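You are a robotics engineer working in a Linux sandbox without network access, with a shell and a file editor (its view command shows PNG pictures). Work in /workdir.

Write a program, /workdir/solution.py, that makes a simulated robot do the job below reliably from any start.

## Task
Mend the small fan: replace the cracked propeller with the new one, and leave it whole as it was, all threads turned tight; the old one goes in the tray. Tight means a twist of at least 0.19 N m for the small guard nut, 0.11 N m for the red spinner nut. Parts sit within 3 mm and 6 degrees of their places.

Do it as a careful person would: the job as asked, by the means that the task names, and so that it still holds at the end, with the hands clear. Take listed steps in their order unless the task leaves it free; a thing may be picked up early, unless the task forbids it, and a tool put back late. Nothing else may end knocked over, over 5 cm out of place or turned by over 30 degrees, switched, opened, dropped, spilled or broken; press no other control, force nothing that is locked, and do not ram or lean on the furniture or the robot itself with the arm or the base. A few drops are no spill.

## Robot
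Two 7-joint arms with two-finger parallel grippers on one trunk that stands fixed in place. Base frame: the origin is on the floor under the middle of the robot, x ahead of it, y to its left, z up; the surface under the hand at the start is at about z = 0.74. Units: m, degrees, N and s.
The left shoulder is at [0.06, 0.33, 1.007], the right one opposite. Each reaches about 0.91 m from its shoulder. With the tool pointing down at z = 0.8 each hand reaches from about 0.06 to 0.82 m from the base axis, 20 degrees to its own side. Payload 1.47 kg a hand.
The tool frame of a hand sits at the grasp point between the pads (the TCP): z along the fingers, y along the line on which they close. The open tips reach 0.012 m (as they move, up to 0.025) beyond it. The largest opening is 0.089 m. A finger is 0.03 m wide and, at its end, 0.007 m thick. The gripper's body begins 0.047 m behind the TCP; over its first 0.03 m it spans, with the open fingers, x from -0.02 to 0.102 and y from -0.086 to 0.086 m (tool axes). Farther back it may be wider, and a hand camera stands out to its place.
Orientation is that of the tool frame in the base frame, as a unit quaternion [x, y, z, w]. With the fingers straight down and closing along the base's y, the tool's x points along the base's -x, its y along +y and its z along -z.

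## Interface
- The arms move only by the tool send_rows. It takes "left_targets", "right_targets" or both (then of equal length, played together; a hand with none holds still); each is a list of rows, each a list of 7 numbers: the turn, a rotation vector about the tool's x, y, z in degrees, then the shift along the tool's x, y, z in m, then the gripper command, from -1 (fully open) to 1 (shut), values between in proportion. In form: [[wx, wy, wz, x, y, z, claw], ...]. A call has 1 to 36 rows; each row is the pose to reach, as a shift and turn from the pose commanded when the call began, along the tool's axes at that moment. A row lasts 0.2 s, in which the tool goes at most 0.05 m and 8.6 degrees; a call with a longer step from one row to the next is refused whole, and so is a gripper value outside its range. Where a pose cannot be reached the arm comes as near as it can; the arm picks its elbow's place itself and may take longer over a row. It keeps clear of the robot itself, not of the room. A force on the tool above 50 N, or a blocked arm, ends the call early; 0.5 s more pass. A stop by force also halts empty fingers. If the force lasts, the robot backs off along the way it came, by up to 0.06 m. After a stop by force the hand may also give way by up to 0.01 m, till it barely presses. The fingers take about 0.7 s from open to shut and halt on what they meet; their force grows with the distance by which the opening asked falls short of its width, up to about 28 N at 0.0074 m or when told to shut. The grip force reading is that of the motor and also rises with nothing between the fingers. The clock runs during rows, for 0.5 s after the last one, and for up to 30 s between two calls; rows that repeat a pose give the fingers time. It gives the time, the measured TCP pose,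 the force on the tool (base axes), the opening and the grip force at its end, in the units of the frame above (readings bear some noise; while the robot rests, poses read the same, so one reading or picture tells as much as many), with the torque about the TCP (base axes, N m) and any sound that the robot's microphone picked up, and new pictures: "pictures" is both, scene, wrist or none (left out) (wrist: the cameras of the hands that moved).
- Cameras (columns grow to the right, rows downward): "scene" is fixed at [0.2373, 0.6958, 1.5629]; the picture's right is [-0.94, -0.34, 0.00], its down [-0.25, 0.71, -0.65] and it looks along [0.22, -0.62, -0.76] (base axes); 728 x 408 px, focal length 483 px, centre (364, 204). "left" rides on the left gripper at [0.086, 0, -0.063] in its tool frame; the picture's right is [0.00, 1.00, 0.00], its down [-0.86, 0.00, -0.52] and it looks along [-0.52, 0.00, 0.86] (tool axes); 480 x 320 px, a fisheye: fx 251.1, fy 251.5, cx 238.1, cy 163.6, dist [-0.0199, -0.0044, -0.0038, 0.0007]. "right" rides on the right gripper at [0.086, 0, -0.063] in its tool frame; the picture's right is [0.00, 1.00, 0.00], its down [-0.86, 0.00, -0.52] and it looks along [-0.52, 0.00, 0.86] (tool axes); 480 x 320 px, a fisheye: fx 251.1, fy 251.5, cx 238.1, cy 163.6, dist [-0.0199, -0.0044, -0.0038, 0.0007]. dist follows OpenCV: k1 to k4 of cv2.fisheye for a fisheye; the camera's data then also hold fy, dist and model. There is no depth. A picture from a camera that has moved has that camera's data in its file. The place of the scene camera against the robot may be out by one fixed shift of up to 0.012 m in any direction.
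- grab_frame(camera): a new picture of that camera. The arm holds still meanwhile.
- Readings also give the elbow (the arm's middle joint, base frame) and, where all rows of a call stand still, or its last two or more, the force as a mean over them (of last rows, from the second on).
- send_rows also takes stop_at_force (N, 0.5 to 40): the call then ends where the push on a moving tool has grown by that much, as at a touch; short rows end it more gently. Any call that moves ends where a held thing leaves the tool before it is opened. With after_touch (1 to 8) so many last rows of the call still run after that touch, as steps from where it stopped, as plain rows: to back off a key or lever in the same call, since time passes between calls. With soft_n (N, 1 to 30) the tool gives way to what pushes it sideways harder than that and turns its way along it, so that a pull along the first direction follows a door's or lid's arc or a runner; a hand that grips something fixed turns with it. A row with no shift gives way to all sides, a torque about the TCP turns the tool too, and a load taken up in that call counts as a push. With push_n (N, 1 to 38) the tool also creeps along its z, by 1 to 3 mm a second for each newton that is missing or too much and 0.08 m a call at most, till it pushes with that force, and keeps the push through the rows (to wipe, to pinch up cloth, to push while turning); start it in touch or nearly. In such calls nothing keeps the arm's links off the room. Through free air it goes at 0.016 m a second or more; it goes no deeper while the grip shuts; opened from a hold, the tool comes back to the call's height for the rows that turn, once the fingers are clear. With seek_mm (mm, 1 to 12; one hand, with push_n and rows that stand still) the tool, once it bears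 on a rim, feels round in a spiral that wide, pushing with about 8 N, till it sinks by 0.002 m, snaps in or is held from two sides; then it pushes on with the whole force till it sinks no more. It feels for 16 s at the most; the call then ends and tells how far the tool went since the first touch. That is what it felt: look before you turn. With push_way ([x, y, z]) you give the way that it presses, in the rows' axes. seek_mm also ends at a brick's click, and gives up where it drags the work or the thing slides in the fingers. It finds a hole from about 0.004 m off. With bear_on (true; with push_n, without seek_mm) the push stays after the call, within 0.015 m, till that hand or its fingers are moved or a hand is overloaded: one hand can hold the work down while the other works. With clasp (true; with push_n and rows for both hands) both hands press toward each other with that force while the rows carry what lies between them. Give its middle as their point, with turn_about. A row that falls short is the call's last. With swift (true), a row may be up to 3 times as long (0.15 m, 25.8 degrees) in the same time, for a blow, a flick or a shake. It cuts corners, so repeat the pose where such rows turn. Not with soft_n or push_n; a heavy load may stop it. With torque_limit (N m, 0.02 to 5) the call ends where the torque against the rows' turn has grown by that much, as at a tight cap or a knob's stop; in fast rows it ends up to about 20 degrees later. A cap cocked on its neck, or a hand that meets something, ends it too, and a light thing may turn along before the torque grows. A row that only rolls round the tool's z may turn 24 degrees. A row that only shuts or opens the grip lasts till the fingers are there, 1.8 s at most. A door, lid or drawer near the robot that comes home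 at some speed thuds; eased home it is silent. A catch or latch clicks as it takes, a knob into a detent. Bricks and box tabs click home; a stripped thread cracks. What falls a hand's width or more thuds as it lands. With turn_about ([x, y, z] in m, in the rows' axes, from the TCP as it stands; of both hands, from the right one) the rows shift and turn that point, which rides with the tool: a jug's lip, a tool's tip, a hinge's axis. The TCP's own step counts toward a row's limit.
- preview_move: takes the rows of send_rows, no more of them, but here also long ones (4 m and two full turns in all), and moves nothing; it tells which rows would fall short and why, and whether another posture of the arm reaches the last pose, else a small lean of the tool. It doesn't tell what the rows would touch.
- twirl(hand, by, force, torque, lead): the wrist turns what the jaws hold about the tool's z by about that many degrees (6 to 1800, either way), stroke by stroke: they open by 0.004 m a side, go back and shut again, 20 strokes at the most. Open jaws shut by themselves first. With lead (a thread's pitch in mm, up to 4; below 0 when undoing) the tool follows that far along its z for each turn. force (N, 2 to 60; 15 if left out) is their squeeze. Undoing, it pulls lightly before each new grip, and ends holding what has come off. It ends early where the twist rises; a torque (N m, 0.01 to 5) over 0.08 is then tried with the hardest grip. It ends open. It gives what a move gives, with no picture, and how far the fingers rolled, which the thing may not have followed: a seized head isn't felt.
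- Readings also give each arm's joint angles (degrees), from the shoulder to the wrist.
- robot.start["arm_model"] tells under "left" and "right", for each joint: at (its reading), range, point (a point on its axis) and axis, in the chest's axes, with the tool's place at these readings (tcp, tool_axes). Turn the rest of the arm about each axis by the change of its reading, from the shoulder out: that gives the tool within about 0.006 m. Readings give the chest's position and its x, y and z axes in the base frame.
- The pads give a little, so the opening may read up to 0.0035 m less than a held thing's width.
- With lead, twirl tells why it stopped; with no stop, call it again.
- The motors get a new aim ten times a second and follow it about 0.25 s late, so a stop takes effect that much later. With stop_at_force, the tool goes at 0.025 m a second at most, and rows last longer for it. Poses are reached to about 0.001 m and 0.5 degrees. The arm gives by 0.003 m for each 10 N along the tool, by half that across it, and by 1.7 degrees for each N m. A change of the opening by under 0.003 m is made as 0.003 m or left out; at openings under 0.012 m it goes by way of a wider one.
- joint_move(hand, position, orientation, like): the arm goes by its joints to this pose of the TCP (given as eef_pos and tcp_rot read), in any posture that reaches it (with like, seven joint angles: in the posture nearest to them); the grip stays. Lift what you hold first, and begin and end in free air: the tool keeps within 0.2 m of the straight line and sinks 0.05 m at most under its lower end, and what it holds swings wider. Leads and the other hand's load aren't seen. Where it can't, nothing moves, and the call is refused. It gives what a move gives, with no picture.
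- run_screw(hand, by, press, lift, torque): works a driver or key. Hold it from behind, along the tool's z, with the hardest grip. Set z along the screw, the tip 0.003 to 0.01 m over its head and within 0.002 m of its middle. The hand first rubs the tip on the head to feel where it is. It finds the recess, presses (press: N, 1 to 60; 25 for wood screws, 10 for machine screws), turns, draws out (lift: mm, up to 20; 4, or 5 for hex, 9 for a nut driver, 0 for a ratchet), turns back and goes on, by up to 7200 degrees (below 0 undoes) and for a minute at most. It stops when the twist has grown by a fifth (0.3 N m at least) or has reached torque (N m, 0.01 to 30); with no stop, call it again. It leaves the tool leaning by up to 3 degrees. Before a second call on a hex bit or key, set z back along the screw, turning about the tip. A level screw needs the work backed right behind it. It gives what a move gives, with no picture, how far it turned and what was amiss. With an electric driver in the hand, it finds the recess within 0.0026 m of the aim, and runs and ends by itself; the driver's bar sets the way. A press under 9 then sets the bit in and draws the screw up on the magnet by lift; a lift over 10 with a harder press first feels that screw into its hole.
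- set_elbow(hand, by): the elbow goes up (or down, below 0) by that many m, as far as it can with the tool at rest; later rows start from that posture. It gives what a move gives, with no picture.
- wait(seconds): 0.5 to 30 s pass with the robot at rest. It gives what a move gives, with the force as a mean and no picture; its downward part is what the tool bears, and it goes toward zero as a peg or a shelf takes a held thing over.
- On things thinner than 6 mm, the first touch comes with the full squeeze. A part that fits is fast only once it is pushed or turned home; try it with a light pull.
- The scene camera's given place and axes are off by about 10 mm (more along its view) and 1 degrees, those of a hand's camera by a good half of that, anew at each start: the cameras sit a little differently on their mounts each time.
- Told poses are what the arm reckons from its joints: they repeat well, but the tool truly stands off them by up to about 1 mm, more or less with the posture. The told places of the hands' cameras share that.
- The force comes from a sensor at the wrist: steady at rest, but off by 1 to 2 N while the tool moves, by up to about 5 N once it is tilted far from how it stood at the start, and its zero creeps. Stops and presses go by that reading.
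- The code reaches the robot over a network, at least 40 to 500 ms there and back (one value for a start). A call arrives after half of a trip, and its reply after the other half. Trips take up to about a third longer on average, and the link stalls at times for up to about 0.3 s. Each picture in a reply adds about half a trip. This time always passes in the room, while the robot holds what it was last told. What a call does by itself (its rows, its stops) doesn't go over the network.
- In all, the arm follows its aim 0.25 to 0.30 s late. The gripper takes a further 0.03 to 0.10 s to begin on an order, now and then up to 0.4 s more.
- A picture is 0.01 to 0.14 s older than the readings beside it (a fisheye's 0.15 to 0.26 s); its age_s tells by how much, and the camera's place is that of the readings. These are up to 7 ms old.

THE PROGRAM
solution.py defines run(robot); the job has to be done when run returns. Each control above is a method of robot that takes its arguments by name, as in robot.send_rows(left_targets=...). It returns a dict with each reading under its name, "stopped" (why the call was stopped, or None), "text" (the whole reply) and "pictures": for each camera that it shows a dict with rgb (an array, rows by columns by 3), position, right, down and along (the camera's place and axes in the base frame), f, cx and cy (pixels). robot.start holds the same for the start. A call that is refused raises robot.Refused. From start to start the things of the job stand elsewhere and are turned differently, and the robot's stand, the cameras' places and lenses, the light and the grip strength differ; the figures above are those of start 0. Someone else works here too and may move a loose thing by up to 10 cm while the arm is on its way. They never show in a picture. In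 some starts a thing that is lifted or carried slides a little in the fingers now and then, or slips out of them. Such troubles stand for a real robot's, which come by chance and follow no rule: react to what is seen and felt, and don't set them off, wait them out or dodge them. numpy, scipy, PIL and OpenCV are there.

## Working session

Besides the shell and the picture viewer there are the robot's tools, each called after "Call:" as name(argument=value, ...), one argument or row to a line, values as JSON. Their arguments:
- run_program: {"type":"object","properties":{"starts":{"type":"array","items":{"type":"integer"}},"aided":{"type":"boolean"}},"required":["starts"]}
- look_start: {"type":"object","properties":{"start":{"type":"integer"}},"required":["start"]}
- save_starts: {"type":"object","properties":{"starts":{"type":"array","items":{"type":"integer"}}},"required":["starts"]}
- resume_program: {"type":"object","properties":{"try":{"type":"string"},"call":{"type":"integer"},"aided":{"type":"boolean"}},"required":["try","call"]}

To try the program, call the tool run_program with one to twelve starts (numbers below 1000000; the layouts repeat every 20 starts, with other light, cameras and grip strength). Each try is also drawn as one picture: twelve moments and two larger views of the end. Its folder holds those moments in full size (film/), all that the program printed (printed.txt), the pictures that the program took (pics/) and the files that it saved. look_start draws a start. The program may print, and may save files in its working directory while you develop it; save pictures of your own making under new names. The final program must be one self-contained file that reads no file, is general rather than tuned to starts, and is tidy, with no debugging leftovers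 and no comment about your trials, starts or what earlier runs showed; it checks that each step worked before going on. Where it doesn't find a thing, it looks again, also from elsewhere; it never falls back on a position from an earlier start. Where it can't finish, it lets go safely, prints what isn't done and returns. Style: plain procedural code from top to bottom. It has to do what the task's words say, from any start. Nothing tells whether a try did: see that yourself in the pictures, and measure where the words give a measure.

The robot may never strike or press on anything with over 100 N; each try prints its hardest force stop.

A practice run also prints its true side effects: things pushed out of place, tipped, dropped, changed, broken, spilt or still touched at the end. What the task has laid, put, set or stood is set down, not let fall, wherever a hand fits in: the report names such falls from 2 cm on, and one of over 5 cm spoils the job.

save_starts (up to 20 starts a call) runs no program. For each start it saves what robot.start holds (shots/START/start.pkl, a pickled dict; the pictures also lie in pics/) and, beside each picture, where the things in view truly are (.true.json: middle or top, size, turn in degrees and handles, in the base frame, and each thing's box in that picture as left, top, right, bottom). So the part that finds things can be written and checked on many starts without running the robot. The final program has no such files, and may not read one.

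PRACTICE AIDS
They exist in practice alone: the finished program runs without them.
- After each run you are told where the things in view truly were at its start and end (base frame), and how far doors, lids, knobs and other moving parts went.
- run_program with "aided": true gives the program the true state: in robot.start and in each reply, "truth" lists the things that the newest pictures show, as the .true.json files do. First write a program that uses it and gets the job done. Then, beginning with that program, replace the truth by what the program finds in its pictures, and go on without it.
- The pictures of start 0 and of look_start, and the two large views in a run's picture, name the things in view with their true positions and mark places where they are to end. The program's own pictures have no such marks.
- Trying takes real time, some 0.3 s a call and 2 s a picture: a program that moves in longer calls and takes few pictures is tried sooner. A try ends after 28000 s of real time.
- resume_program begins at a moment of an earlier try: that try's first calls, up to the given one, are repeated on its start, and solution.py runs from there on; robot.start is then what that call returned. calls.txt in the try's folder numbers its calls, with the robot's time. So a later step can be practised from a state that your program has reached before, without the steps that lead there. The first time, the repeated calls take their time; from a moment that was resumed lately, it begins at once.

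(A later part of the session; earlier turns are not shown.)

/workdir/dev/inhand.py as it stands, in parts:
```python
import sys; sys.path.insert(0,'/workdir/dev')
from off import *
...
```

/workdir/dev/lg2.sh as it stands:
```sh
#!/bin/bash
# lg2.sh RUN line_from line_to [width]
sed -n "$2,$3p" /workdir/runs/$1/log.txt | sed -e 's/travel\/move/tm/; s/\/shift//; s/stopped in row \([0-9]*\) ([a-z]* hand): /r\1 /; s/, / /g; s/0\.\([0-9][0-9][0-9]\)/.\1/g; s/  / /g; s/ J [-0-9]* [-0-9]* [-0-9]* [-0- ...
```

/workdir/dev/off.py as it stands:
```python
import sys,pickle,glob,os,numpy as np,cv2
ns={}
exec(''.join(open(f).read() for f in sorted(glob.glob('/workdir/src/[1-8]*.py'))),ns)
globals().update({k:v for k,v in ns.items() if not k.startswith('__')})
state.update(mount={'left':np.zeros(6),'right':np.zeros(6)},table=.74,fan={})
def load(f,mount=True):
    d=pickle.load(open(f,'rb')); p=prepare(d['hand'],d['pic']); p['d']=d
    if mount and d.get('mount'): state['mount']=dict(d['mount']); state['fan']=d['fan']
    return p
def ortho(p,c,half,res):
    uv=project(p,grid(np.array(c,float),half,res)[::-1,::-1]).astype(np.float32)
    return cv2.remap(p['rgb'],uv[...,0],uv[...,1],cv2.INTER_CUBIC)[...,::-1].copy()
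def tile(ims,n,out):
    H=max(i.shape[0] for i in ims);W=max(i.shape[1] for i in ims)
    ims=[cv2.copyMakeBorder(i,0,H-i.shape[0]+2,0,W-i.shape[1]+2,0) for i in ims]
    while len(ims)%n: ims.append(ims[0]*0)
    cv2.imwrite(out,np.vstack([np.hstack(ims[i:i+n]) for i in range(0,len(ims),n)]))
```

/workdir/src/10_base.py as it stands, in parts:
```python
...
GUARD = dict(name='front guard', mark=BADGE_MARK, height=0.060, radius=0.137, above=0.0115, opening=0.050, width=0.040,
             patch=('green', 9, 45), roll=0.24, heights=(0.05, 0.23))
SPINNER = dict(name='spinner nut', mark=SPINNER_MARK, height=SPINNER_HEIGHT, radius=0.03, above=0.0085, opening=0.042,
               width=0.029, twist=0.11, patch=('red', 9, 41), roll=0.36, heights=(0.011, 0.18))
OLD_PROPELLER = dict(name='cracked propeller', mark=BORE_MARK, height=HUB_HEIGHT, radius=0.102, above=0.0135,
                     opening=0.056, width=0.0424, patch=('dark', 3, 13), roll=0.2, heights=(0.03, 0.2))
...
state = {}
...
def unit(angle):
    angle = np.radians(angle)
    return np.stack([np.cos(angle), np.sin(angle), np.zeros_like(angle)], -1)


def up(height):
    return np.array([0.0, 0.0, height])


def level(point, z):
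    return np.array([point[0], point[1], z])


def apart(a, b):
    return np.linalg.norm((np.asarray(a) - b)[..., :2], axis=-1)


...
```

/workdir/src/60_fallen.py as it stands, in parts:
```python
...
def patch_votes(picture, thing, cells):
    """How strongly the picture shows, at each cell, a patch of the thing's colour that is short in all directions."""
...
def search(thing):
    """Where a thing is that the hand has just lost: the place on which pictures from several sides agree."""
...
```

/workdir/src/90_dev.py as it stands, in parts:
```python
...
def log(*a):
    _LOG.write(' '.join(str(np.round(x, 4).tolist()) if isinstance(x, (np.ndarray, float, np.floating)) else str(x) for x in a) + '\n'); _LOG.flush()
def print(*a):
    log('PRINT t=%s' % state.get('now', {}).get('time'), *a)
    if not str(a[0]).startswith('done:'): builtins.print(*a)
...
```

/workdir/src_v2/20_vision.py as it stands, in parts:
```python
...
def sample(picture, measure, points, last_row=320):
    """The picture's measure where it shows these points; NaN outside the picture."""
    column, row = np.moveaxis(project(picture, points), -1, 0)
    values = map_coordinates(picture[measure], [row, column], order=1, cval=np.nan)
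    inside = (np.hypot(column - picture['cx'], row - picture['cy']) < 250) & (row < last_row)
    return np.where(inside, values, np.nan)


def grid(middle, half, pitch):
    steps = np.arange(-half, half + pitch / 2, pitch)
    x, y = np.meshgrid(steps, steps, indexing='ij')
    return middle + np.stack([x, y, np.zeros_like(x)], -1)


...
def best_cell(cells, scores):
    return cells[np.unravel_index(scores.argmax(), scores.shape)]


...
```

```bash
cd /workdir && python - <<'E'
import json,glob,pickle
seen={}
for f in glob.glob('shots/0/pics/*.true.json')+glob.glob('shots/1/pics/*.true.json'):
    d=json.load(open(f))
    for t in (d if isinstance(d,list) else d.get('things',d)):
        seen.setdefault(t['name'],t)
for k,t in seen.items(): print(k,{a:b for a,b in t.items() if a not in('name','box')})
E
ls runs/025_start46 | grep -v pkl; cat runs/025_start50/printed.txt | tail -20
```

```text
new propeller {'centre': [0.4, 0.251, 0.757], 'size': [0.174, 0.185, 0.034], 'yaw': -138.0, 'tilt': 0, 'foot_top_z': [0.74, 0.774]}
small front guard {'centre': [0.465, -0.07, 0.9], 'size': [0.246, 0.254, 0.06], 'yaw': -90.0, 'tilt': 0, 'foot_top_z': [0.87, 0.93]}
small rear guard {'centre': [0.465, -0.07, 0.855], 'size': [0.25, 0.254, 0.045], 'yaw': -90.0, 'tilt': 0, 'foot_top_z': [0.832, 0.877]}
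small guard nut {'centre': [0.455, -0.07, 0.842], 'size': [0.048, 0.05, 0.014], 'yaw': -90.0, 'tilt': 0, 'foot_top_z': [0.835, 0.849]}
red spinner nut {'centre': [0.455, -0.07, 0.9], 'size': [0.029, 0.03, 0.018], 'yaw': -90.0, 'tilt': 0, 'foot_top_z': [0.891, 0.909]}
black guard pin {'centre': [0.582, -0.07, 0.876], 'size': [0.015, 0.015, 0.026], 'yaw': -90.0, 'tilt': 0, 'foot_top_z': [0.863, 0.888]}
cracked propeller {'centre': [0.455, -0.08, 0.874], 'size': [0.174, 0.185, 0.034], 'yaw': -90.0, 'tilt': 0, 'foot_top_z': [0.857, 0.891]}
guard scrap {'top': [0.458, -0.363, 0.744], 'size': [0.229, 0.219], 'yaw': -109.0}
calls.txt
film
film.png
log.txt
pics
printed.txt
solution.py
the held thing slipped out; recovering it
the held thing slipped out; recovering it
the held thing slipped out; recovering it
the fingers did not get the spinner nut; trying again
the held thing slipped out; recovering it
the held thing slipped out; recovering it
```

```bash
cd /workdir && grep -nE "^(LOST|SEARCH)|PRINT|/grab" runs/025_start40/log.txt | grep -v "done: search\|grab/reach\|work_with\|turning" | sed -e 's/travel\/move/tm/; s/\/shift//; s/stopped in row \([0-9]*\) ([a-z]* hand): /r\1 /; s/, / /g; s/0\.\([0-9][0-9][0-9]\)/.\1/g; s/  / /g; s/ J [-0-9]* [-0-9]* [-0-9]* [-0-9]*//; s/ t[0-9.]* / /; s/set_fingers/sf/; s/recover_pin\/turn_small\///; s/ Tz [-0-9.]*//' | cut -c1-170 | head -44
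```

```text
65:PRINT t=110.0 the held thing slipped out; recovering it
67:LOST pin [-.0063 -.1798 .0904]
86:SEARCH pin true [.0129 -.1035 .008] tilt 90 err [.0018 -.0043 -.0014]
97:PRINT t=163.5 done: grab -.0058 right 90.0 [0.0 .9063 -.4226]
98:#92 R grab/sf p [.4537 -.4496 1.1197] fac -89.8 tilt 0.2 F [-0.2 -0.1 -0.1] w .0371 
100:#94 R grab/move p [.4696 -.255 .8718] fac 90.0 tilt 64.8 F [-4.4 0.0 -0.6] w .0371 
101:#95 R grab p [.4689 -.2548 .7918] fac 90.0 tilt 64.8 F [-4.4 -0.2 -0.5] w .0371 
102:#96 R grab p [.4687 -.2541 .7914] fac 90.0 tilt 64.9 F [-4.6 -0.2 -0.7] w .0371 ['r3 TOUCH']
103:#97 R grab p [.4688 -.2542 .7936] fac 90.0 tilt 64.9 F [-4.4 -0.3 -0.6] w .0371 
104:#98 R grab/sf p [.4688 -.2542 .7936] fac 90.0 tilt 64.9 F [-4.7 -0.3 -0.6] w .0371 
105:#99 R grab p [.4684 -.3181 .9027] fac 89.9 tilt 64.7 F [-4.9 -0.1 -0.7] w .0371 
106:PRINT t=183.9 the fingers did not get the fallen pin; trying again
108:LOST pin [-.0063 -.1798 .0904]
127:SEARCH pin true [.0129 -.1035 .008] tilt 90 err [.0018 -.0013 -.0014]
138:PRINT t=233.4 done: grab -.0156 right 75.0 [.2346 .8754 -.4226]
139:#127 R grab/sf p [.454 -.4493 1.1198] fac -90.0 tilt 0.3 F [0.1 -0.1 0.1] w .0367 
141:#129 R grab/move p [.449 -.2496 .872] fac 74.8 tilt 65.2 F [-4.1 0.3 -0.7] w .0367 
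142:#130 R grab p [.449 -.2487 .7943] fac 74.9 tilt 65.1 F [-4.5 -0.4 0.7] w .0367 ['r17 TOUCH']
143:#131 R grab p [.4491 -.2486 .7954] fac 74.8 tilt 65.1 F [-4.2 0.1 -0.1] w .0367 
144:#132 R grab/sf p [.4492 -.2487 .7955] fac 74.8 tilt 65.1 F [-4.1 0.0 -0.3] w .0367 
145:#133 R grab p [.4316 -.3103 .9054] fac 74.9 tilt 65.0 F [-3.9 0.0 -0.5] w .0367 
146:PRINT t=252.6 the fingers did not get the fallen pin; trying again
148:LOST pin [-.0063 -.1798 .0904]
167:SEARCH pin true [.0129 -.1035 .008] tilt 90 err [.0018 -.0043 -.0014]
178:PRINT t=302.6 done: grab -.0189 left 30.0 [.7849 .4532 -.4226]
180:#162 L grab/sf p [.2995 .5302 1.0887] fac 160.0 tilt 0.1 F [-0.3 0.5 0.2] w .0367 
182:#164 L grab/move p [.4018 -.2161 .9026] fac 30.1 tilt 56.0 F [-2.3 1.0 5.4] w .0371 ['left hand out of reach approached as far as the arm can: row 8 (row 8: the arm w
183:#165 L grab p [.4025 -.2163 .9027] fac 30.1 tilt 56.0 F [0.7 -0.5 1.4] w .0367 ['r2 TOUCH']
184:#166 L grab p [.402 -.2153 .9035] fac 30.0 tilt 55.9 F [-0.1 0.7 -0.1] w .0367 
185:#167 L grab/sf p [.4022 -.2156 .9039] fac 30.1 tilt 55.8 F [-0.1 0.7 -0.1] w .0367 
186:#168 L grab p [.3955 -.219 .907] fac 30.1 tilt 55.8 F [0.1 0.6 0.0] w .0367 ['left hand out of reach approached as far as the arm can: row 2 (row 2: the arm would mee
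187:PRINT t=316.8 the fingers did not get the fallen pin; trying again
191:LOST pin [-.0063 -.1798 .0904]
209:SEARCH pin true [.0129 -.1035 .008] tilt 90 err [.0018 -.0043 -.0014]
220:PRINT t=370.6 done: grab -.0245 right 90.0 [0.0 .9063 -.4226]
221:#197 R grab/sf p [.4541 -.4498 1.1197] fac -89.8 tilt 0.3 F [-0.1 -0.4 0.2] w .0371 
223:#199 R grab/move p [.469 -.2546 .872] fac 89.8 tilt 65.4 F [-4.6 -0.4 -1.0] w .0371 
224:#200 R grab p [.469 -.2551 .7918] fac 89.8 tilt 65.4 F [-4.6 -0.2 -0.3] w .0371 
225:#201 R grab p [.4693 -.2515 .791] fac 89.8 tilt 65.4 F [-4.4 0.0 0.6] w .0371 ['r4 TOUCH']
226:#202 R grab p [.4681 -.2522 .7917] fac 89.9 tilt 65.4 F [-4.7 -0.4 -0.7] w .0371 
227:#203 R grab/sf p [.4683 -.252 .7919] fac 89.9 tilt 65.4 F [-4.6 -0.6 -0.6] w .0371 
228:#204 R grab p [.4685 -.3159 .901] fac 89.8 tilt 65.3 F [-4.6 -0.4 -0.5] w .0371 
229:PRINT t=391.4 the fingers did not get the fallen pin; trying again
231:LOST pin [-.0063 -.1798 .0904]
```

```bash
cd /workdir && python - <<'E'
import sys; sys.path.insert(0,'dev')
from off import *
fs=sorted(glob.glob('runs/025_start40/p*.pkl'))
ims=[]
for f in fs:
    d=pickle.load(open(f,'rb'))
    if 'search' in d['where'] and len(ims)<6 and 'locate_tray' not in d['where']:
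        ims.append(d['pic']['rgb'][...,::-1].copy()); print(f,d['where'])
tile(ims,3,'/tmp/a.png'); print(d['fan'],d['tray'])
E
```

```text
runs/025_start40/p022.pkl recover_pin/turn_small/search/search/views_round/look_/look
runs/025_start40/p023.pkl recover_pin/turn_small/search/search/views_round/look_/look
runs/025_start40/p024.pkl recover_pin/turn_small/search/search/views_round/look_/look
runs/025_start40/p025.pkl recover_pin/turn_small/search/search/views_round/look_/look
runs/025_start40/p026.pkl recover_pin/turn_small/search/search/views_round/look_/look
runs/025_start40/p027.pkl recover_pin/turn_small/search/search/views_round/look_/look
{'right': array([ 0.45408398, -0.06953077,  0.73960096]), 'left': array([ 0.45383445, -0.06930357,  0.73861128])} (array([ 0.458198  , -0.35581726,  0.73861128]), 70.51387023925781, array([0.1183769 , 0.11475106]))
```

View /tmp/a.png

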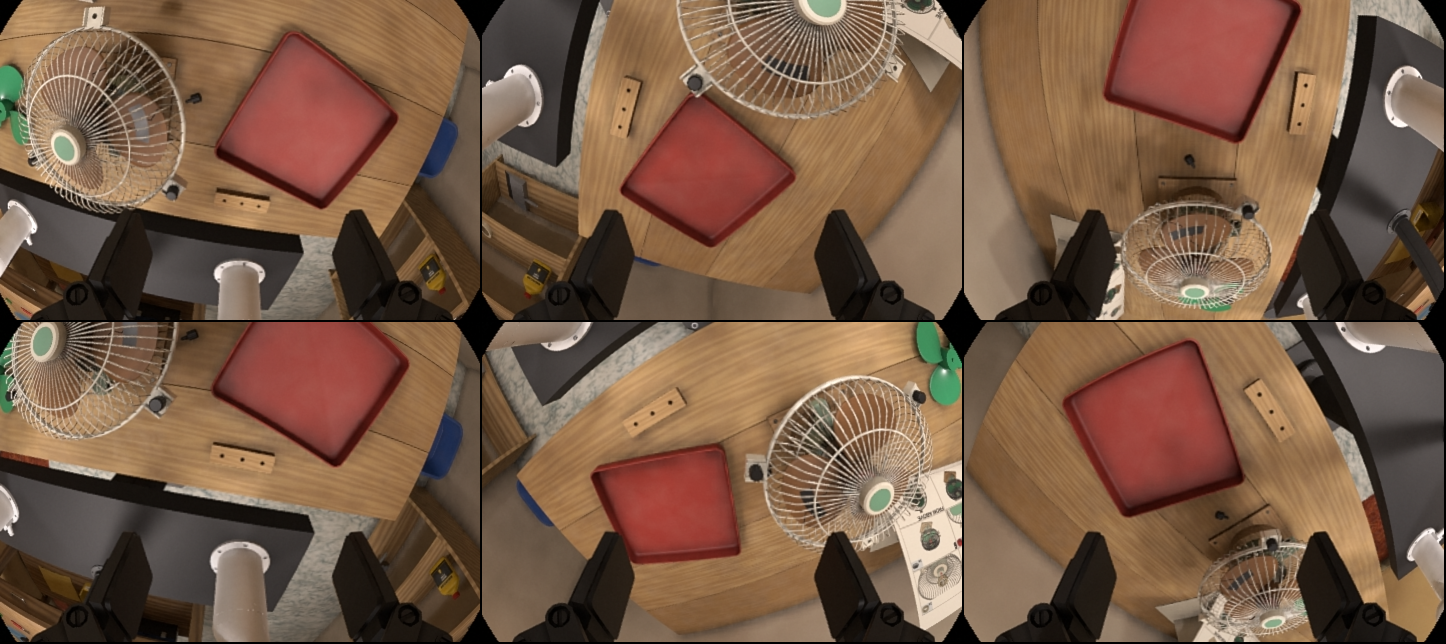

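```bash
cd /workdir && dev/lg2.sh 025_start47 303 318 | sed 's/fit_new_propeller\///'; grep -n -B9 "hub proud" runs/023_start47/log.txt | cut -c1-190; grep -h "hub proud" runs/02[23]*/log.txt | awk '{print $NF}' | tr '\n' ' '
```

```text
#294 L carry/tm p [.6055 .0309 .9706] fac -28.8 tilt 0.4 F [0.0 0.1 -0.2] w .0428 
#295 L feel_into/lower p [.6052 .0306 .955] fac -28.8 tilt 0.4 F [-0.2 0.3 -0.1] w .0428 
#296 L feel_into/lower p [.6054 .0303 .9477] fac -29.0 tilt 0.0 F [0.3 0.0 1.1] w .0428 ['r12 TOUCH']
#297 L feel_into/press p [.6052 .0301 .9477] fac -28.8 tilt 0.1 F [2.3 -1.2 2.6] w .0428 
#298 L feel_into/press p [.6057 .0297 .9425] fac -29.0 tilt 0.2 F [2.2 -1.2 -0.2] w .0428 
#299 L feel_into/press p [.6056 .0297 .9425] fac -29.0 tilt 0.1 F [2.7 -1.2 0.6] w .0428 
#300 L touch p [.6056 .0297 .9037] fac -28.8 tilt 0.3 F [0.6 -0.2 1.0] w .0428 ['r20 TOUCH']
#301 L let_go/sf p [.6048 0.03 .9037] fac -29.0 tilt 0.3 F [-0.2 0.2 0.5] w .056 
#302 L let_go p [.6048 .0301 .9539] fac -29.0 tilt 0.3 F [-0.3 0.3 0.5] w .056 
#303 L feel_height/sf p [.6049 .0303 .9534] fac -29.0 tilt 0.3 F [-0.3 0.2 0.4] w 0.0 
#304 L feel_height/move p [.5974 .0172 .9302] fac -28.8 tilt 0.3 F [0.3 0.0 0.8] w 0.0 
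#305 L feel_height/lower p [.598 .0178 0.92] fac -29.0 tilt 0.3 F [-0.1 0.1 0.3] w 0.0 
#306 L feel_height/lower p [.5967 .0178 .9196] fac -28.9 tilt 0.5 F [-0.2 0.3 0.6] w 0.0 ['r4 TOUCH']
#307 L feel_height p [.5965 .0176 .949] fac -29.0 tilt 0.3 F [-0.2 0.0 0.4] w 0.0 
PRINT t=777.2 done: hub proud by .0041
PRINT t=777.2 the new propeller is not down on its seat; recovering it
```

```bash
cd /workdir && cat dev/s25.py; cat > dev/events.py <<'E'
import sys; sys.path.insert(0,'/workdir/dev')
from off import *
import re
def events(pattern):
    for r in sorted(glob.glob('/workdir/runs/'+pattern)):
        cur=None
        for l in open(r+'/log.txt'):
            if l.startswith('LOST'):
                cur=dict(run=r,name=l[5:l.index('[')].strip(),files=[])
            elif cur and ' pic ' in l and 'search' in l and 'locate_tray' not in l:
                cur['files'].append(r+'/'+l.split()[2]+'.pkl')
            elif cur and l.startswith('SEARCH'):
                m=re.search(r'true (\[.*?\]) tilt (\d+)',l)
                cur['true']=np.array(eval(m.group(1))) if m else None; cur['tilt']=int(m.group(2)) if m else None
                yield cur; cur=None
if __name__=='__main__':
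    for e in events(sys.argv[1]): print(e['run'][-11:],e['name'],len(e['files']),e['files'][0][-8:],e['true'],e['tilt'])
E
python dev/events.py '02[45]*'
```

```text
def setup(robot):
    begin(robot)
    state['opening']={LEFT:0.0,RIGHT:0.0}
    state['mount']={h:np.array(v) for h,v in {'left': [-0.007478678901812245, -0.002460417436326588, -0.003442312140790908, -0.010296849491811212, 0.007374029818755873, -0.006782885310878486], 'right': [-0.002464263702775141, -0.000743368092664663, -0.010427173919895508, -0.013898883734830657, 0.005001991939217296, 0.003350664861533222]}.items()}
    state['fan']={h:np.array(v) for h,v in {'right': [0.5542060696719446, 0.03001379496436576, 0.7384995885391823], 'left': [0.5539742741803838, 0.03092483449543684, 0.738707002886839]}.items()}
    state['table']=state['fan'][LEFT][2]; state['lugs']=np.array([0,120,240.])
def tr(tag,hand=RIGHT):
    look(hand)
    log('TRUTH',tag,[(t['name'][6:12],t['centre'],t['yaw'],t['tilt']) for t in state['truth'] if ('pin' in t['name'] and t['centre'][2]>.8) or 'front' in t['name']])
025_start40 pin 6 p022.pkl [ 0.0129 -0.1035  0.008 ] 90
025_start40 pin 6 p033.pkl [ 0.0129 -0.1035  0.008 ] 90
025_start40 pin 6 p044.pkl [ 0.0129 -0.1035  0.008 ] 90
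025_start40 pin 6 p055.pkl [ 0.0129 -0.1035  0.008 ] 90
025_start40 pin 6 p066.pkl [ 0.0129 -0.1035  0.008 ] 90
025_start40 pin 6 p077.pkl [ 0.0129 -0.1035  0.008 ] 90
025_start40 pin 6 p088.pkl [ 0.0129 -0.1035  0.008 ] 90
025_start40 pin 6 p099.pkl [ 0.0129 -0.1035  0.008 ] 90
025_start40 pin 6 p110.pkl [ 0.0129 -0.1035  0.008 ] 90
025_start42 pin 6 p022.pkl [ 0.0334 -0.1507  0.012 ] 90
025_start42 pin 10 p040.pkl [ 0.3824 -0.3077 -0.727 ] 180
025_start46 pin 6 p022.pkl [ 0.0594 -0.1934  0.013 ] 180
025_start46 pin 6 p040.pkl [-0.1716 -0.0534  0.008 ] 90
025_start46 front guard 6 p062.pkl [0.0604 0.2686 0.041 ] 6
025_start46 cracked propeller 6 p073.pkl [ 0.0004 -0.0094  0.134 ] 0
025_start46 spinner nut 6 p088.pkl [-0.1916 -0.1144  0.009 ] 0
025_start46 front guard 6 p105.pkl [0.0924 0.4126 0.03  ] 0
025_start47 pin 6 p025.pkl [-0.1845 -0.0693  0.013 ] 180
025_start47 new propeller 6 p054.pkl [ 0.0005 -0.0103  0.134 ] 0
025_start47 new propeller 6 p064.pkl [-0.0005 -0.0093  0.134 ] 0
025_start47 new propeller 6 p074.pkl [ 0.0005 -0.0103  0.134 ] 0
025_start47 new propeller 6 p084.pkl [ 0.0005 -0.0103  0.134 ] 0
025_start47 new propeller 6 p094.pkl [-0.0005 -0.0093  0.134 ] 0
025_start50 front guard 6 p034.pkl [-0.1017  0.5468  0.03  ] 0
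025_start50 spinner nut 6 p043.pkl [-0.1707 -0.1312  0.014 ] 90
025_start50 spinner nut 6 p056.pkl [-0.1517 -0.5062  0.014 ] 90
025_start50 cracked propeller 6 p074.pkl [ 0.0013 -0.0592  0.13  ] 13
025_start50 front guard 6 p092.pkl [-0.0537  0.3378  0.03  ] 0
025_start52 pin 6 p025.pkl [-0.1307 -0.1567  0.013 ] 180
025_start52 pin 6 p041.pkl [-0.1257 -0.2067  0.008 ] 90
025_start52 cracked propeller 6 p063.pkl [ 0.0243 -0.2187  0.021 ] 0
025_start52 spinner nut 6 p078.pkl [-0.1757 -0.0937  0.009 ] 0
025_start52 pin 6 p096.pkl [-0.1237 -0.1437  0.013 ] 180
025_start52 pin 6 p115.pkl None None
```

```bash
cd /workdir && cat > dev/ev1.py <<'E'
import sys; sys.path.insert(0,'/workdir/dev')
from events import *
seen=set()
for e in events('025*'):
    if e['name']!='pin': continue
    key=(e['run'],str(e['true']))
    if key in seen: continue
    seen.add(key)
    P=[load(f) for f in e['files'][:6]]; d=P[0]['d']; state['table']=d['table']
    fan=d['fan']['right']; around=level(d['lost'],d['table'])
    true=level(fan,.74)+e['true'] if e['true'] is not None else np.array([.392,-.243,.775])
    cells=np.stack([grid(around+up(h),.36,.003) for h in (.008,.013,.018,.023)])
    out=[]
    for name,least in (('dark',5),('black',5),('black',7)):
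        for p in P: p['black']=p['dark']-p['warm']
        votes=[patch_votes(p,dict(patch=(name,least,27)),cells) for p in P]
        r=np.sort(votes,0); a=r[-3]+.2*r[-5:].sum(0)
        parked=[np.array(t['centre']) for p in P for t in p['d']['truth'] if 'guard pin' in t['name'] and abs(t['centre'][2]-.757)<.002 and t['tilt']<5]
        near=apart(cells,true)<.014
        far=~(apart(cells,true)<.03)
        for q in parked: far&=apart(cells,q)>.014
        b=best_cell(cells,a*far)
        out.append('%.2f/%.2f %s'%((a*near).max(),(a*far).max(),(b-fan).round(2)))
    print(e['run'][-2:],e['true'],' | '.join(out))
E
python dev/ev1.py
```

```text
40 [ 0.0129 -0.1035  0.008 ] 0.93/0.42 [-0.05 -0.    0.02] | 1.52/0.41 [ 0.01 -0.    0.01] | 1.08/0.21 [ 0.01 -0.01  0.02]
42 [ 0.0334 -0.1507  0.012 ] 0.72/0.96 [0.28 0.12 0.02] | 1.86/1.07 [0.28 0.12 0.02] | 1.31/0.87 [0.27 0.09 0.02]
42 [ 0.3824 -0.3077 -0.727 ] 0.00/0.45 [-0.04  0.    0.02] | -0.00/0.35 [-0.03  0.01  0.02] | 0.00/0.29 [-0.15 -0.19  0.02]
46 [ 0.0594 -0.1934  0.013 ] 1.55/0.99 [0.28 0.07 0.02] | 1.81/1.10 [0.28 0.07 0.02] | 1.24/0.90 [0.28 0.07 0.02]
46 [-0.1716 -0.0534  0.008 ] 1.26/0.34 [-0.16 -0.2   0.01] | 1.89/0.42 [-0.16 -0.2   0.01] | 1.53/0.38 [-0.16 -0.2   0.01]
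47 [-0.1845 -0.0693  0.013 ] 1.59/0.41 [ 0.09 -0.14  0.02] | 2.23/0.84 [-0.09  0.28  0.02] | 1.71/0.45 [-0.1   0.28  0.02]
52 [-0.1307 -0.1567  0.013 ] 1.32/0.44 [-0.16 -0.2   0.01] | 1.77/0.57 [-0.16 -0.2   0.01] | 1.08/0.50 [-0.16 -0.2   0.01]
52 [-0.1257 -0.2067  0.008 ] 0.98/0.87 [0.27 0.05 0.02] | 1.65/0.91 [0.27 0.05 0.02] | 1.33/0.68 [0.27 0.06 0.02]
52 [-0.1237 -0.1437  0.013 ] 1.51/0.80 [0.27 0.05 0.02] | 2.04/1.10 [-0.02 -0.22  0.02] | 1.43/0.76 [-0.02 -0.22  0.02]
52 None 1.28/0.77 [-0.02 -0.22  0.02] | 1.65/1.27 [-0.02 -0.22  0.02] | 1.20/0.92 [-0.02 -0.22  0.02]
```

```bash
cd /workdir && cat > dev/ev2.py <<'E'
import sys; sys.path.insert(0,'/workdir/dev')
from events import *
seen=set()
def ringshare(p,cells,r,test):
    return np.mean([test(lambda m:sample(p,m,cells+r*unit(a))) for a in range(0,360,45)],0)
for e in events('025*'):
    key=(e['run'],e['name'],str(None if e['true'] is None else e['true'].round(2)))
    if key in seen: continue
    seen.add(key)
    P=[load(f) for f in e['files'][:6]]; d=P[0]['d']; state['table']=d['table']
    fan=d['fan']['right']
    T=[t for p in P for t in p['d']['truth'] if t['name']=='new propeller']
    if len(T)<4: continue
    c=np.array(T[0]['centre'])+up(.017)
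    around=level(c,d['table'])
    cells=np.stack([grid(around+up(h),.2,.003) for h in np.arange(.03,.2,.005)])
    out=[]
    for name in ('dark','ng','both'):
        for p in P: p['ng']=-p['green']; p['both']=p['dark']-p['green']
        votes=[patch_votes(p,dict(patch=(name,3,13)),cells) for p in P]
        r=np.sort(votes,0); a=r[-3]+.2*r[-5:].sum(0)
        idx=np.argsort(-a.ravel())[:3000]; cs=cells.reshape(-1,3)[idx]; sc=a.ravel()[idx]
        share=np.sort([ringshare(p,cs,.013,lambda f:f('green')>.3) for p in P],0)[-3]
        sc2=sc*share**2
        near=apart(cs,c)<.016
        b=cs[sc2.argmax()]
        out.append('%.2f/%.2f ring %.2f/%.2f %s'%((sc*near).max(),(sc*~near).max(),(sc2*near).max(),(sc2*~near).max(),((b-c)*1000).round()))
    print(e['run'][-2:],(c-fan).round(2),' | '.join(out))
E
python dev/ev2.py
```

```text
40 [-0.05  0.32  0.03] 0.00/0.27 ring 0.00/0.03 [-41. -68.  -0.] | 0.00/0.06 ring 0.00/0.00 [  -8. -119.   70.] | 0.00/0.30 ring 0.00/0.03 [-41. -68.  -0.]
42 [-0.02  0.27  0.03] 0.00/0.28 ring 0.00/0.00 [  34. -146.   96.] | 0.00/0.07 ring 0.00/0.00 [ 199. -140.  156.] | 0.00/0.24 ring 0.00/0.00 [ 10. -56.  46.]
42 [-0.02  0.27  0.03] 0.00/0.13 ring 0.00/0.00 [-38.  -8.  -4.] | 0.00/0.03 ring 0.00/0.00 [ 184. -131.  141.] | 0.00/0.10 ring 0.00/0.00 [-50. -20.   1.]
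46 [0.01 0.32 0.04] 0.00/0.26 ring 0.00/0.00 [ -71. -200.  100.] | 0.00/0.09 ring 0.00/0.00 [ 178. -191.  140.] | 0.00/0.20 ring 0.00/0.00 [ 187. -185.  135.]
46 [0.01 0.32 0.04] 0.05/0.13 ring 0.02/0.02 [-11.  -5.  -5.] | 0.00/0.09 ring 0.00/0.02 [-44. -86.  45.] | 0.00/0.20 ring 0.00/0.00 [-56. -17.  -5.]
46 [-0.01  0.33  0.04] 0.39/0.57 ring 0.16/0.21 [-8. 22.  0.] | 0.06/0.15 ring 0.02/0.03 [31. 31. 25.] | 0.62/0.64 ring 0.24/0.20 [-8. -5.  0.]
46 [-0.01  0.33  0.04] 0.13/0.19 ring 0.13/0.09 [-8. -8.  0.] | 0.00/0.14 ring 0.00/0.05 [  4. -44.  -5.] | 0.09/0.26 ring 0.00/0.01 [-38. -47.  -5.]
46 [0.01 0.01 0.15] 0.44/0.85 ring 0.44/0.36 [-8. -8. -2.] | 0.26/0.22 ring 0.26/0.13 [-11.  -8.   8.] | 0.45/0.71 ring 0.45/0.28 [-11.  -8.   3.]
46 [0.01 0.01 0.15] 0.24/0.38 ring 0.12/0.10 [  7.   1. -17.] | 0.35/0.32 ring 0.03/0.08 [ 4. 85. 43.] | 0.61/0.56 ring 0.08/0.12 [ 4. 85. 43.]
47 [-0.07  0.3   0.04] 0.06/0.15 ring 0.03/0.03 [-17. -14.  10.] | 0.00/0.05 ring 0.00/0.03 [  1. -44.  -5.] | 0.06/0.15 ring 0.02/0.02 [-14.  -5.  -0.]
47 [ 0.   -0.01  0.15] 0.90/1.20 ring 0.90/0.22 [ 1. 10. -2.] | 0.82/0.17 ring 0.82/0.17 [ 1. 10.  8.] | 0.77/1.17 ring 0.77/0.21 [ 1. 10. -2.]
47 [-0.   -0.01  0.15] 0.98/1.42 ring 0.98/0.20 [ 1. 10. -2.] | 0.80/0.22 ring 0.80/0.11 [ 1. 10.  8.] | 0.89/1.47 ring 0.89/0.21 [ 1. 10. -2.]
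50 [-0.02  0.36  0.04] 0.67/0.20 ring 0.67/0.12 [ 7. -2. -0.] | 0.03/0.11 ring 0.03/0.05 [-26.  -2.  -5.] | 0.53/0.27 ring 0.53/0.14 [ 7. -2. -0.]
50 [-0.02  0.36  0.04] 0.11/0.19 ring 0.00/0.11 [-29. -41.  -5.] | 0.00/0.11 ring 0.00/0.11 [ 16. -38.  -5.] | 0.07/0.17 ring 0.00/0.00 [ 157. -155.  145.]
50 [-0.02  0.36  0.04] 0.00/0.10 ring 0.00/0.00 [ -83. -197.   50.] | 0.02/0.03 ring 0.00/0.00 [-23.  -5.  -0.] | 0.00/0.18 ring 0.00/0.00 [ -80. -161.   35.]
50 [-0.02  0.36  0.04] 0.00/0.10 ring 0.00/0.04 [  7. -41.  -5.] | 0.00/0.08 ring 0.00/0.03 [  4. -80.  30.] | 0.00/0.20 ring 0.00/0.04 [-11. -62.   5.]
50 [-0.01  0.01  0.15] 0.13/0.64 ring 0.02/0.08 [ 19. -11. -42.] | 0.14/0.14 ring 0.02/0.05 [-59. -86. -92.] | 0.27/0.79 ring 0.05/0.05 [  55. -110.  -52.]
52 [-0.01  0.32  0.04] 0.00/0.14 ring 0.00/0.00 [ 70. -80.  -4.] | 0.00/0.11 ring 0.00/0.02 [-29. -77.  46.] | 0.00/0.18 ring 0.00/0.01 [ -65. -122.   61.]
52 [-0.01  0.32  0.04] 0.00/0.16 ring 0.00/0.02 [-38.  28.  -4.] | 0.00/0.09 ring 0.00/0.00 [ -38. -101.   51.] | 0.00/0.20 ring 0.00/0.01 [-38.   1.   6.]
52 [-0.01  0.32  0.04] 0.00/0.30 ring 0.00/0.01 [-29. -95.  -4.] | 0.00/0.03 ring 0.00/0.00 [-185. -200.    6.] | 0.00/0.28 ring 0.00/0.01 [-38. -98.  -4.]
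52 [-0.01  0.01  0.15] 0.78/1.05 ring 0.78/0.31 [10. -5. -1.] | 0.70/0.20 ring 0.70/0.20 [10. -5.  9.] | 0.71/0.92 ring 0.71/0.28 [ 7. -8.  4.]
52 [-0.01  0.01  0.15] 0.13/0.94 ring 0.01/0.03 [-29. -98. -21.] | 0.05/0.09 ring 0.00/0.01 [-41. -98.  14.] | 0.14/0.78 ring 0.02/0.04 [-17. -98. -36.]
52 [-0.01  0.01  0.15] 0.13/0.82 ring 0.00/0.03 [-71. -35.   4.] | 0.08/0.11 ring 0.00/0.01 [ -29. -107.    4.] | 0.16/0.80 ring 0.00/0.02 [-26. -29. -26.]
```

```bash
cd /workdir && python - <<'E'
import sys; sys.path.insert(0,'dev')
from off import *
ims=[]
for f,c,h in (('025_start46/p037',None,0),('025_start46/p054',None,0),('025_start46/p056',None,0),('025_start52/p063',None,0),('025_start50/p080',None,0),('025_start50/p074',None,0)):
    p=load('runs/'+f+'.pkl'); print(f,p['d']['where']); ims.append(p['rgb'][...,::-1].copy())
tile(ims,3,'/tmp/a.png')
E
```

```text
025_start46/p037 recover_pin/stands_at/view_from/look
025_start46/p054 recover_pin/stands_at/view_from/look
025_start46/p056 recover_pin/park_pin/stand_pin/insert_pin/look
025_start52/p063 recover_old_propeller/search/search/views_round/look_/look
025_start50/p080 recover_old_propeller/view_from/look
025_start50/p074 recover_old_propeller/search/search/views_round/look_/look
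```

View /tmp/a.png

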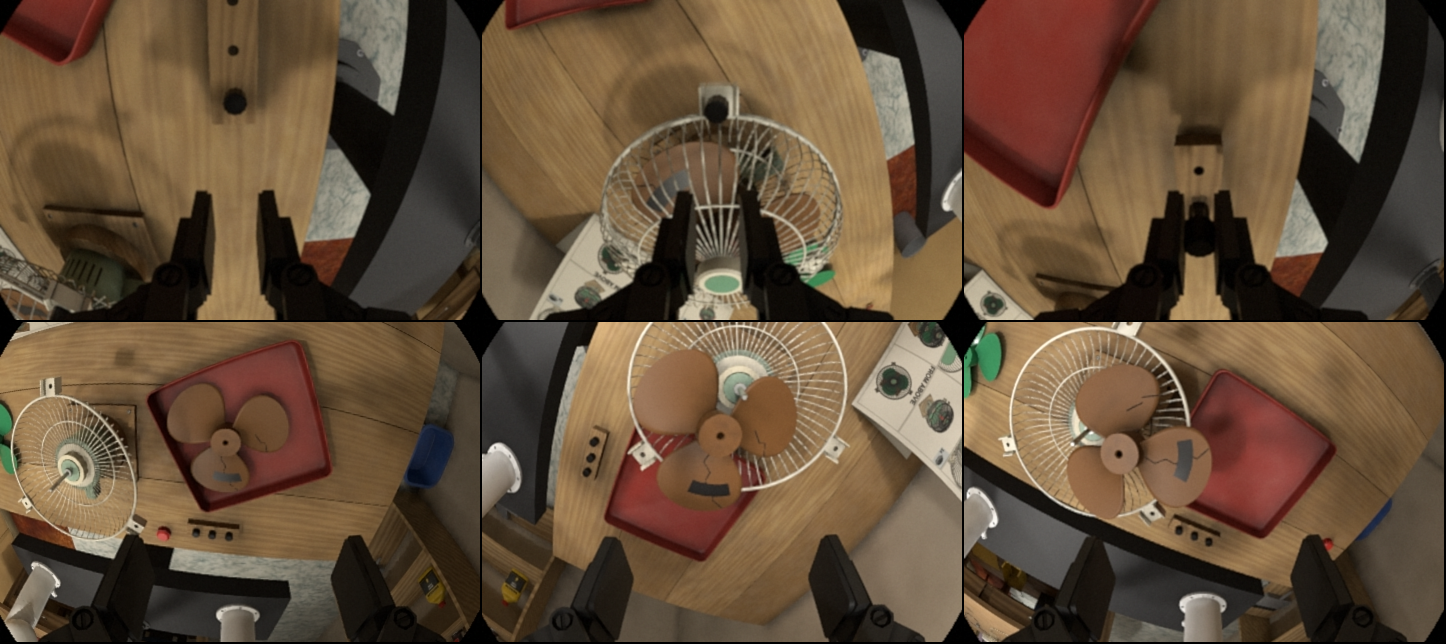

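```bash
cd /workdir && cat > dev/ev3.py <<'E'
import sys; sys.path.insert(0,'/workdir/dev')
from events import *
seen=set()
TH={'front guard':GUARD,'spinner nut':SPINNER,'cracked propeller':OLD_PROPELLER}
for e in events('025*'):
    if e['name'] not in TH: continue
    th=TH[e['name']]
    P=[load(f) for f in e['files'][:6]]; d=P[0]['d']; state['table']=d['table']
    fan=d['fan']['right']; around=level(d['lost'],d['table'])
    true=level(fan,.74)+e['true']
    cells=np.stack([grid(around+up(h),th['roll'],.003) for h in np.arange(*th['heights'],.005)])
    votes=[patch_votes(p,th,cells) for p in P]
    r=np.sort(votes,0); a=r[-3]+.2*r[-5:].sum(0)
    a*=(apart(cells[...,None,:],d['holes']).min(-1)>.02)&(cells[...,1]<fan[1]+.62)
    best=best_cell(cells,a); far=np.linalg.norm(cells-best,axis=-1)>.04
    ring=best+(.013 if th is OLD_PROPELLER else .018 if th is GUARD else .022)*unit(np.arange(0,360,30))
    print(e['run'][-2:],e['name'],'%.2f/%.2f'%(a.max(),(a*far).max()),(best_cell(cells,a*far)-fan).round(2),[(m,np.nanmedian([sample(p,m,ring) for p in P]).round(2)) for m in('warm','red')])
E
python dev/ev3.py
```

```text
46 front guard 0.58/0.38 [0.02 0.37 0.06] [('warm', np.float32(0.23)), ('red', np.float32(0.07))]
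46 cracked propeller 0.84/0.52 [-0.06  0.11  0.13] [('warm', np.float32(0.65)), ('red', np.float32(0.35))]
46 spinner nut 1.36/0.84 [-0.2  -0.11  0.05] [('warm', np.float32(0.57)), ('red', np.float32(0.24))]
46 front guard 0.65/0.25 [0.09 0.39 0.1 ] [('warm', np.float32(0.19)), ('red', np.float32(0.06))]
50 front guard 0.68/0.24 [-0.12  0.55  0.1 ] [('warm', np.float32(0.18)), ('red', np.float32(0.07))]
50 spinner nut 1.35/0.71 [-0.18 -0.12  0.06] [('warm', np.float32(0.55)), ('red', np.float32(0.25))]
50 spinner nut 1.49/0.66 [-0.16 -0.51  0.06] [('warm', np.float32(0.58)), ('red', np.float32(0.28))]
50 cracked propeller 1.56/0.70 [-0.06 -0.11  0.13] [('warm', np.float32(0.74)), ('red', np.float32(0.4))]
50 front guard 0.65/0.23 [-0.07  0.34  0.1 ] [('warm', np.float32(0.2)), ('red', np.float32(0.08))]
52 cracked propeller 1.25/0.76 [-0.13 -0.22  0.09] [('warm', np.float32(0.65)), ('red', np.float32(0.35))]
52 spinner nut 1.58/0.74 [-0.17 -0.08  0.05] [('warm', np.float32(0.58)), ('red', np.float32(0.26))]
```

```bash
cd /workdir && for r in runs/0*/log.txt; do grep -H -B2 "left the tool" $r | grep -v INJECTED | grep -B2 "left the tool" | sed -e 's/runs\///; s/\/log.txt//; s/, / /g; s/ J [-0-9]* [-0-9]* [-0-9]* [-0-9]*//; s/ F \[[^]]*\]//; s/ Tz [-0-9.]*//' | cut -c1-230; done | head -40
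```

```text
021_start22-#61 t92.5 L park_pin/grip_pin/set_fingers  p [0.6864 0.0798 0.9025] fac 0.0 tilt 0.2 w 0.0148 
021_start22-#62 t96.0 L park_pin/shift/<genexpr>  p [0.6859 0.0791 0.9415] fac -0.1 tilt 0.1 w 0.0148 ['heard: pop']
021_start22:#63 t98.5 L park_pin/insert_pin/view_from/travel/move  p [0.4995 -0.0187 0.9893] fac -57.6 tilt 0.4 w 0.0 ['heard: thud' 'stopped in row 11 (left hand): the held thing left the tool; the commanded pose is now the measu
022_start25-#69 t111.6 L park_pin/insert_pin/feel_into/shift/<genexpr>  p [0.3946 -0.156 0.7944] fac -90.3 tilt 2.1 w 0.0148 ['stopped in row 12 (left hand): TOUCH']
022_start25-#70 t115.3 L park_pin/insert_pin/feel_into/shift/<genexpr>  p [0.3947 -0.1555 0.7941] fac -90.3 tilt 2.1 w 0.0 ['stopped in row 14 (left hand): TOUCH']
022_start25:#71 t116.5 L park_pin/insert_pin/feel_into/shift/<genexpr>  p [0.3944 -0.1538 0.7974] fac -90.3 tilt 2.1 w 0.0 ['stopped in row 4 (left hand): the held thing left the tool; the commanded pose is now the measured one']
023_start44-#274 t788.1 L fit_guard/pick/grip/lower/shift/<genexpr>  p [0.4822 0.4607 0.8105] fac -60.4 tilt 0.3 w 0.0502 
023_start44-#275 t790.5 L fit_guard/pick/grip/set_fingers  p [0.4826 0.4615 0.8113] fac -60.3 tilt 0.0 w 0.0395 
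023_start44:#276 t792.1 L fit_guard/carry/travel/move  p [0.4822 0.4607 0.9501] fac -60.3 tilt 0.2 w 0.0 ['stopped in row 6 (left hand): the held thing left the tool; the commanded pose is now the measured one']
023_start58-#173 t488.6 R discard_old_propeller/take/grip/lower/shift/<genexpr>  p [0.4545 -0.02 0.9037] fac 153.7 tilt 0.2 w 0.056 
023_start58-#174 t490.3 R discard_old_propeller/take/grip/set_fingers  p [0.4545 -0.0193 0.9036] fac 153.7 tilt 0.2 w 0.043 
023_start58:#175 t492.5 R discard_old_propeller/shift/<genexpr>  p [0.4549 -0.0199 0.9494] fac 153.7 tilt 0.0 w 0.0003 ['stopped in row 9 (right hand): the held thing left the tool; the commanded pose is now the measured one']
```

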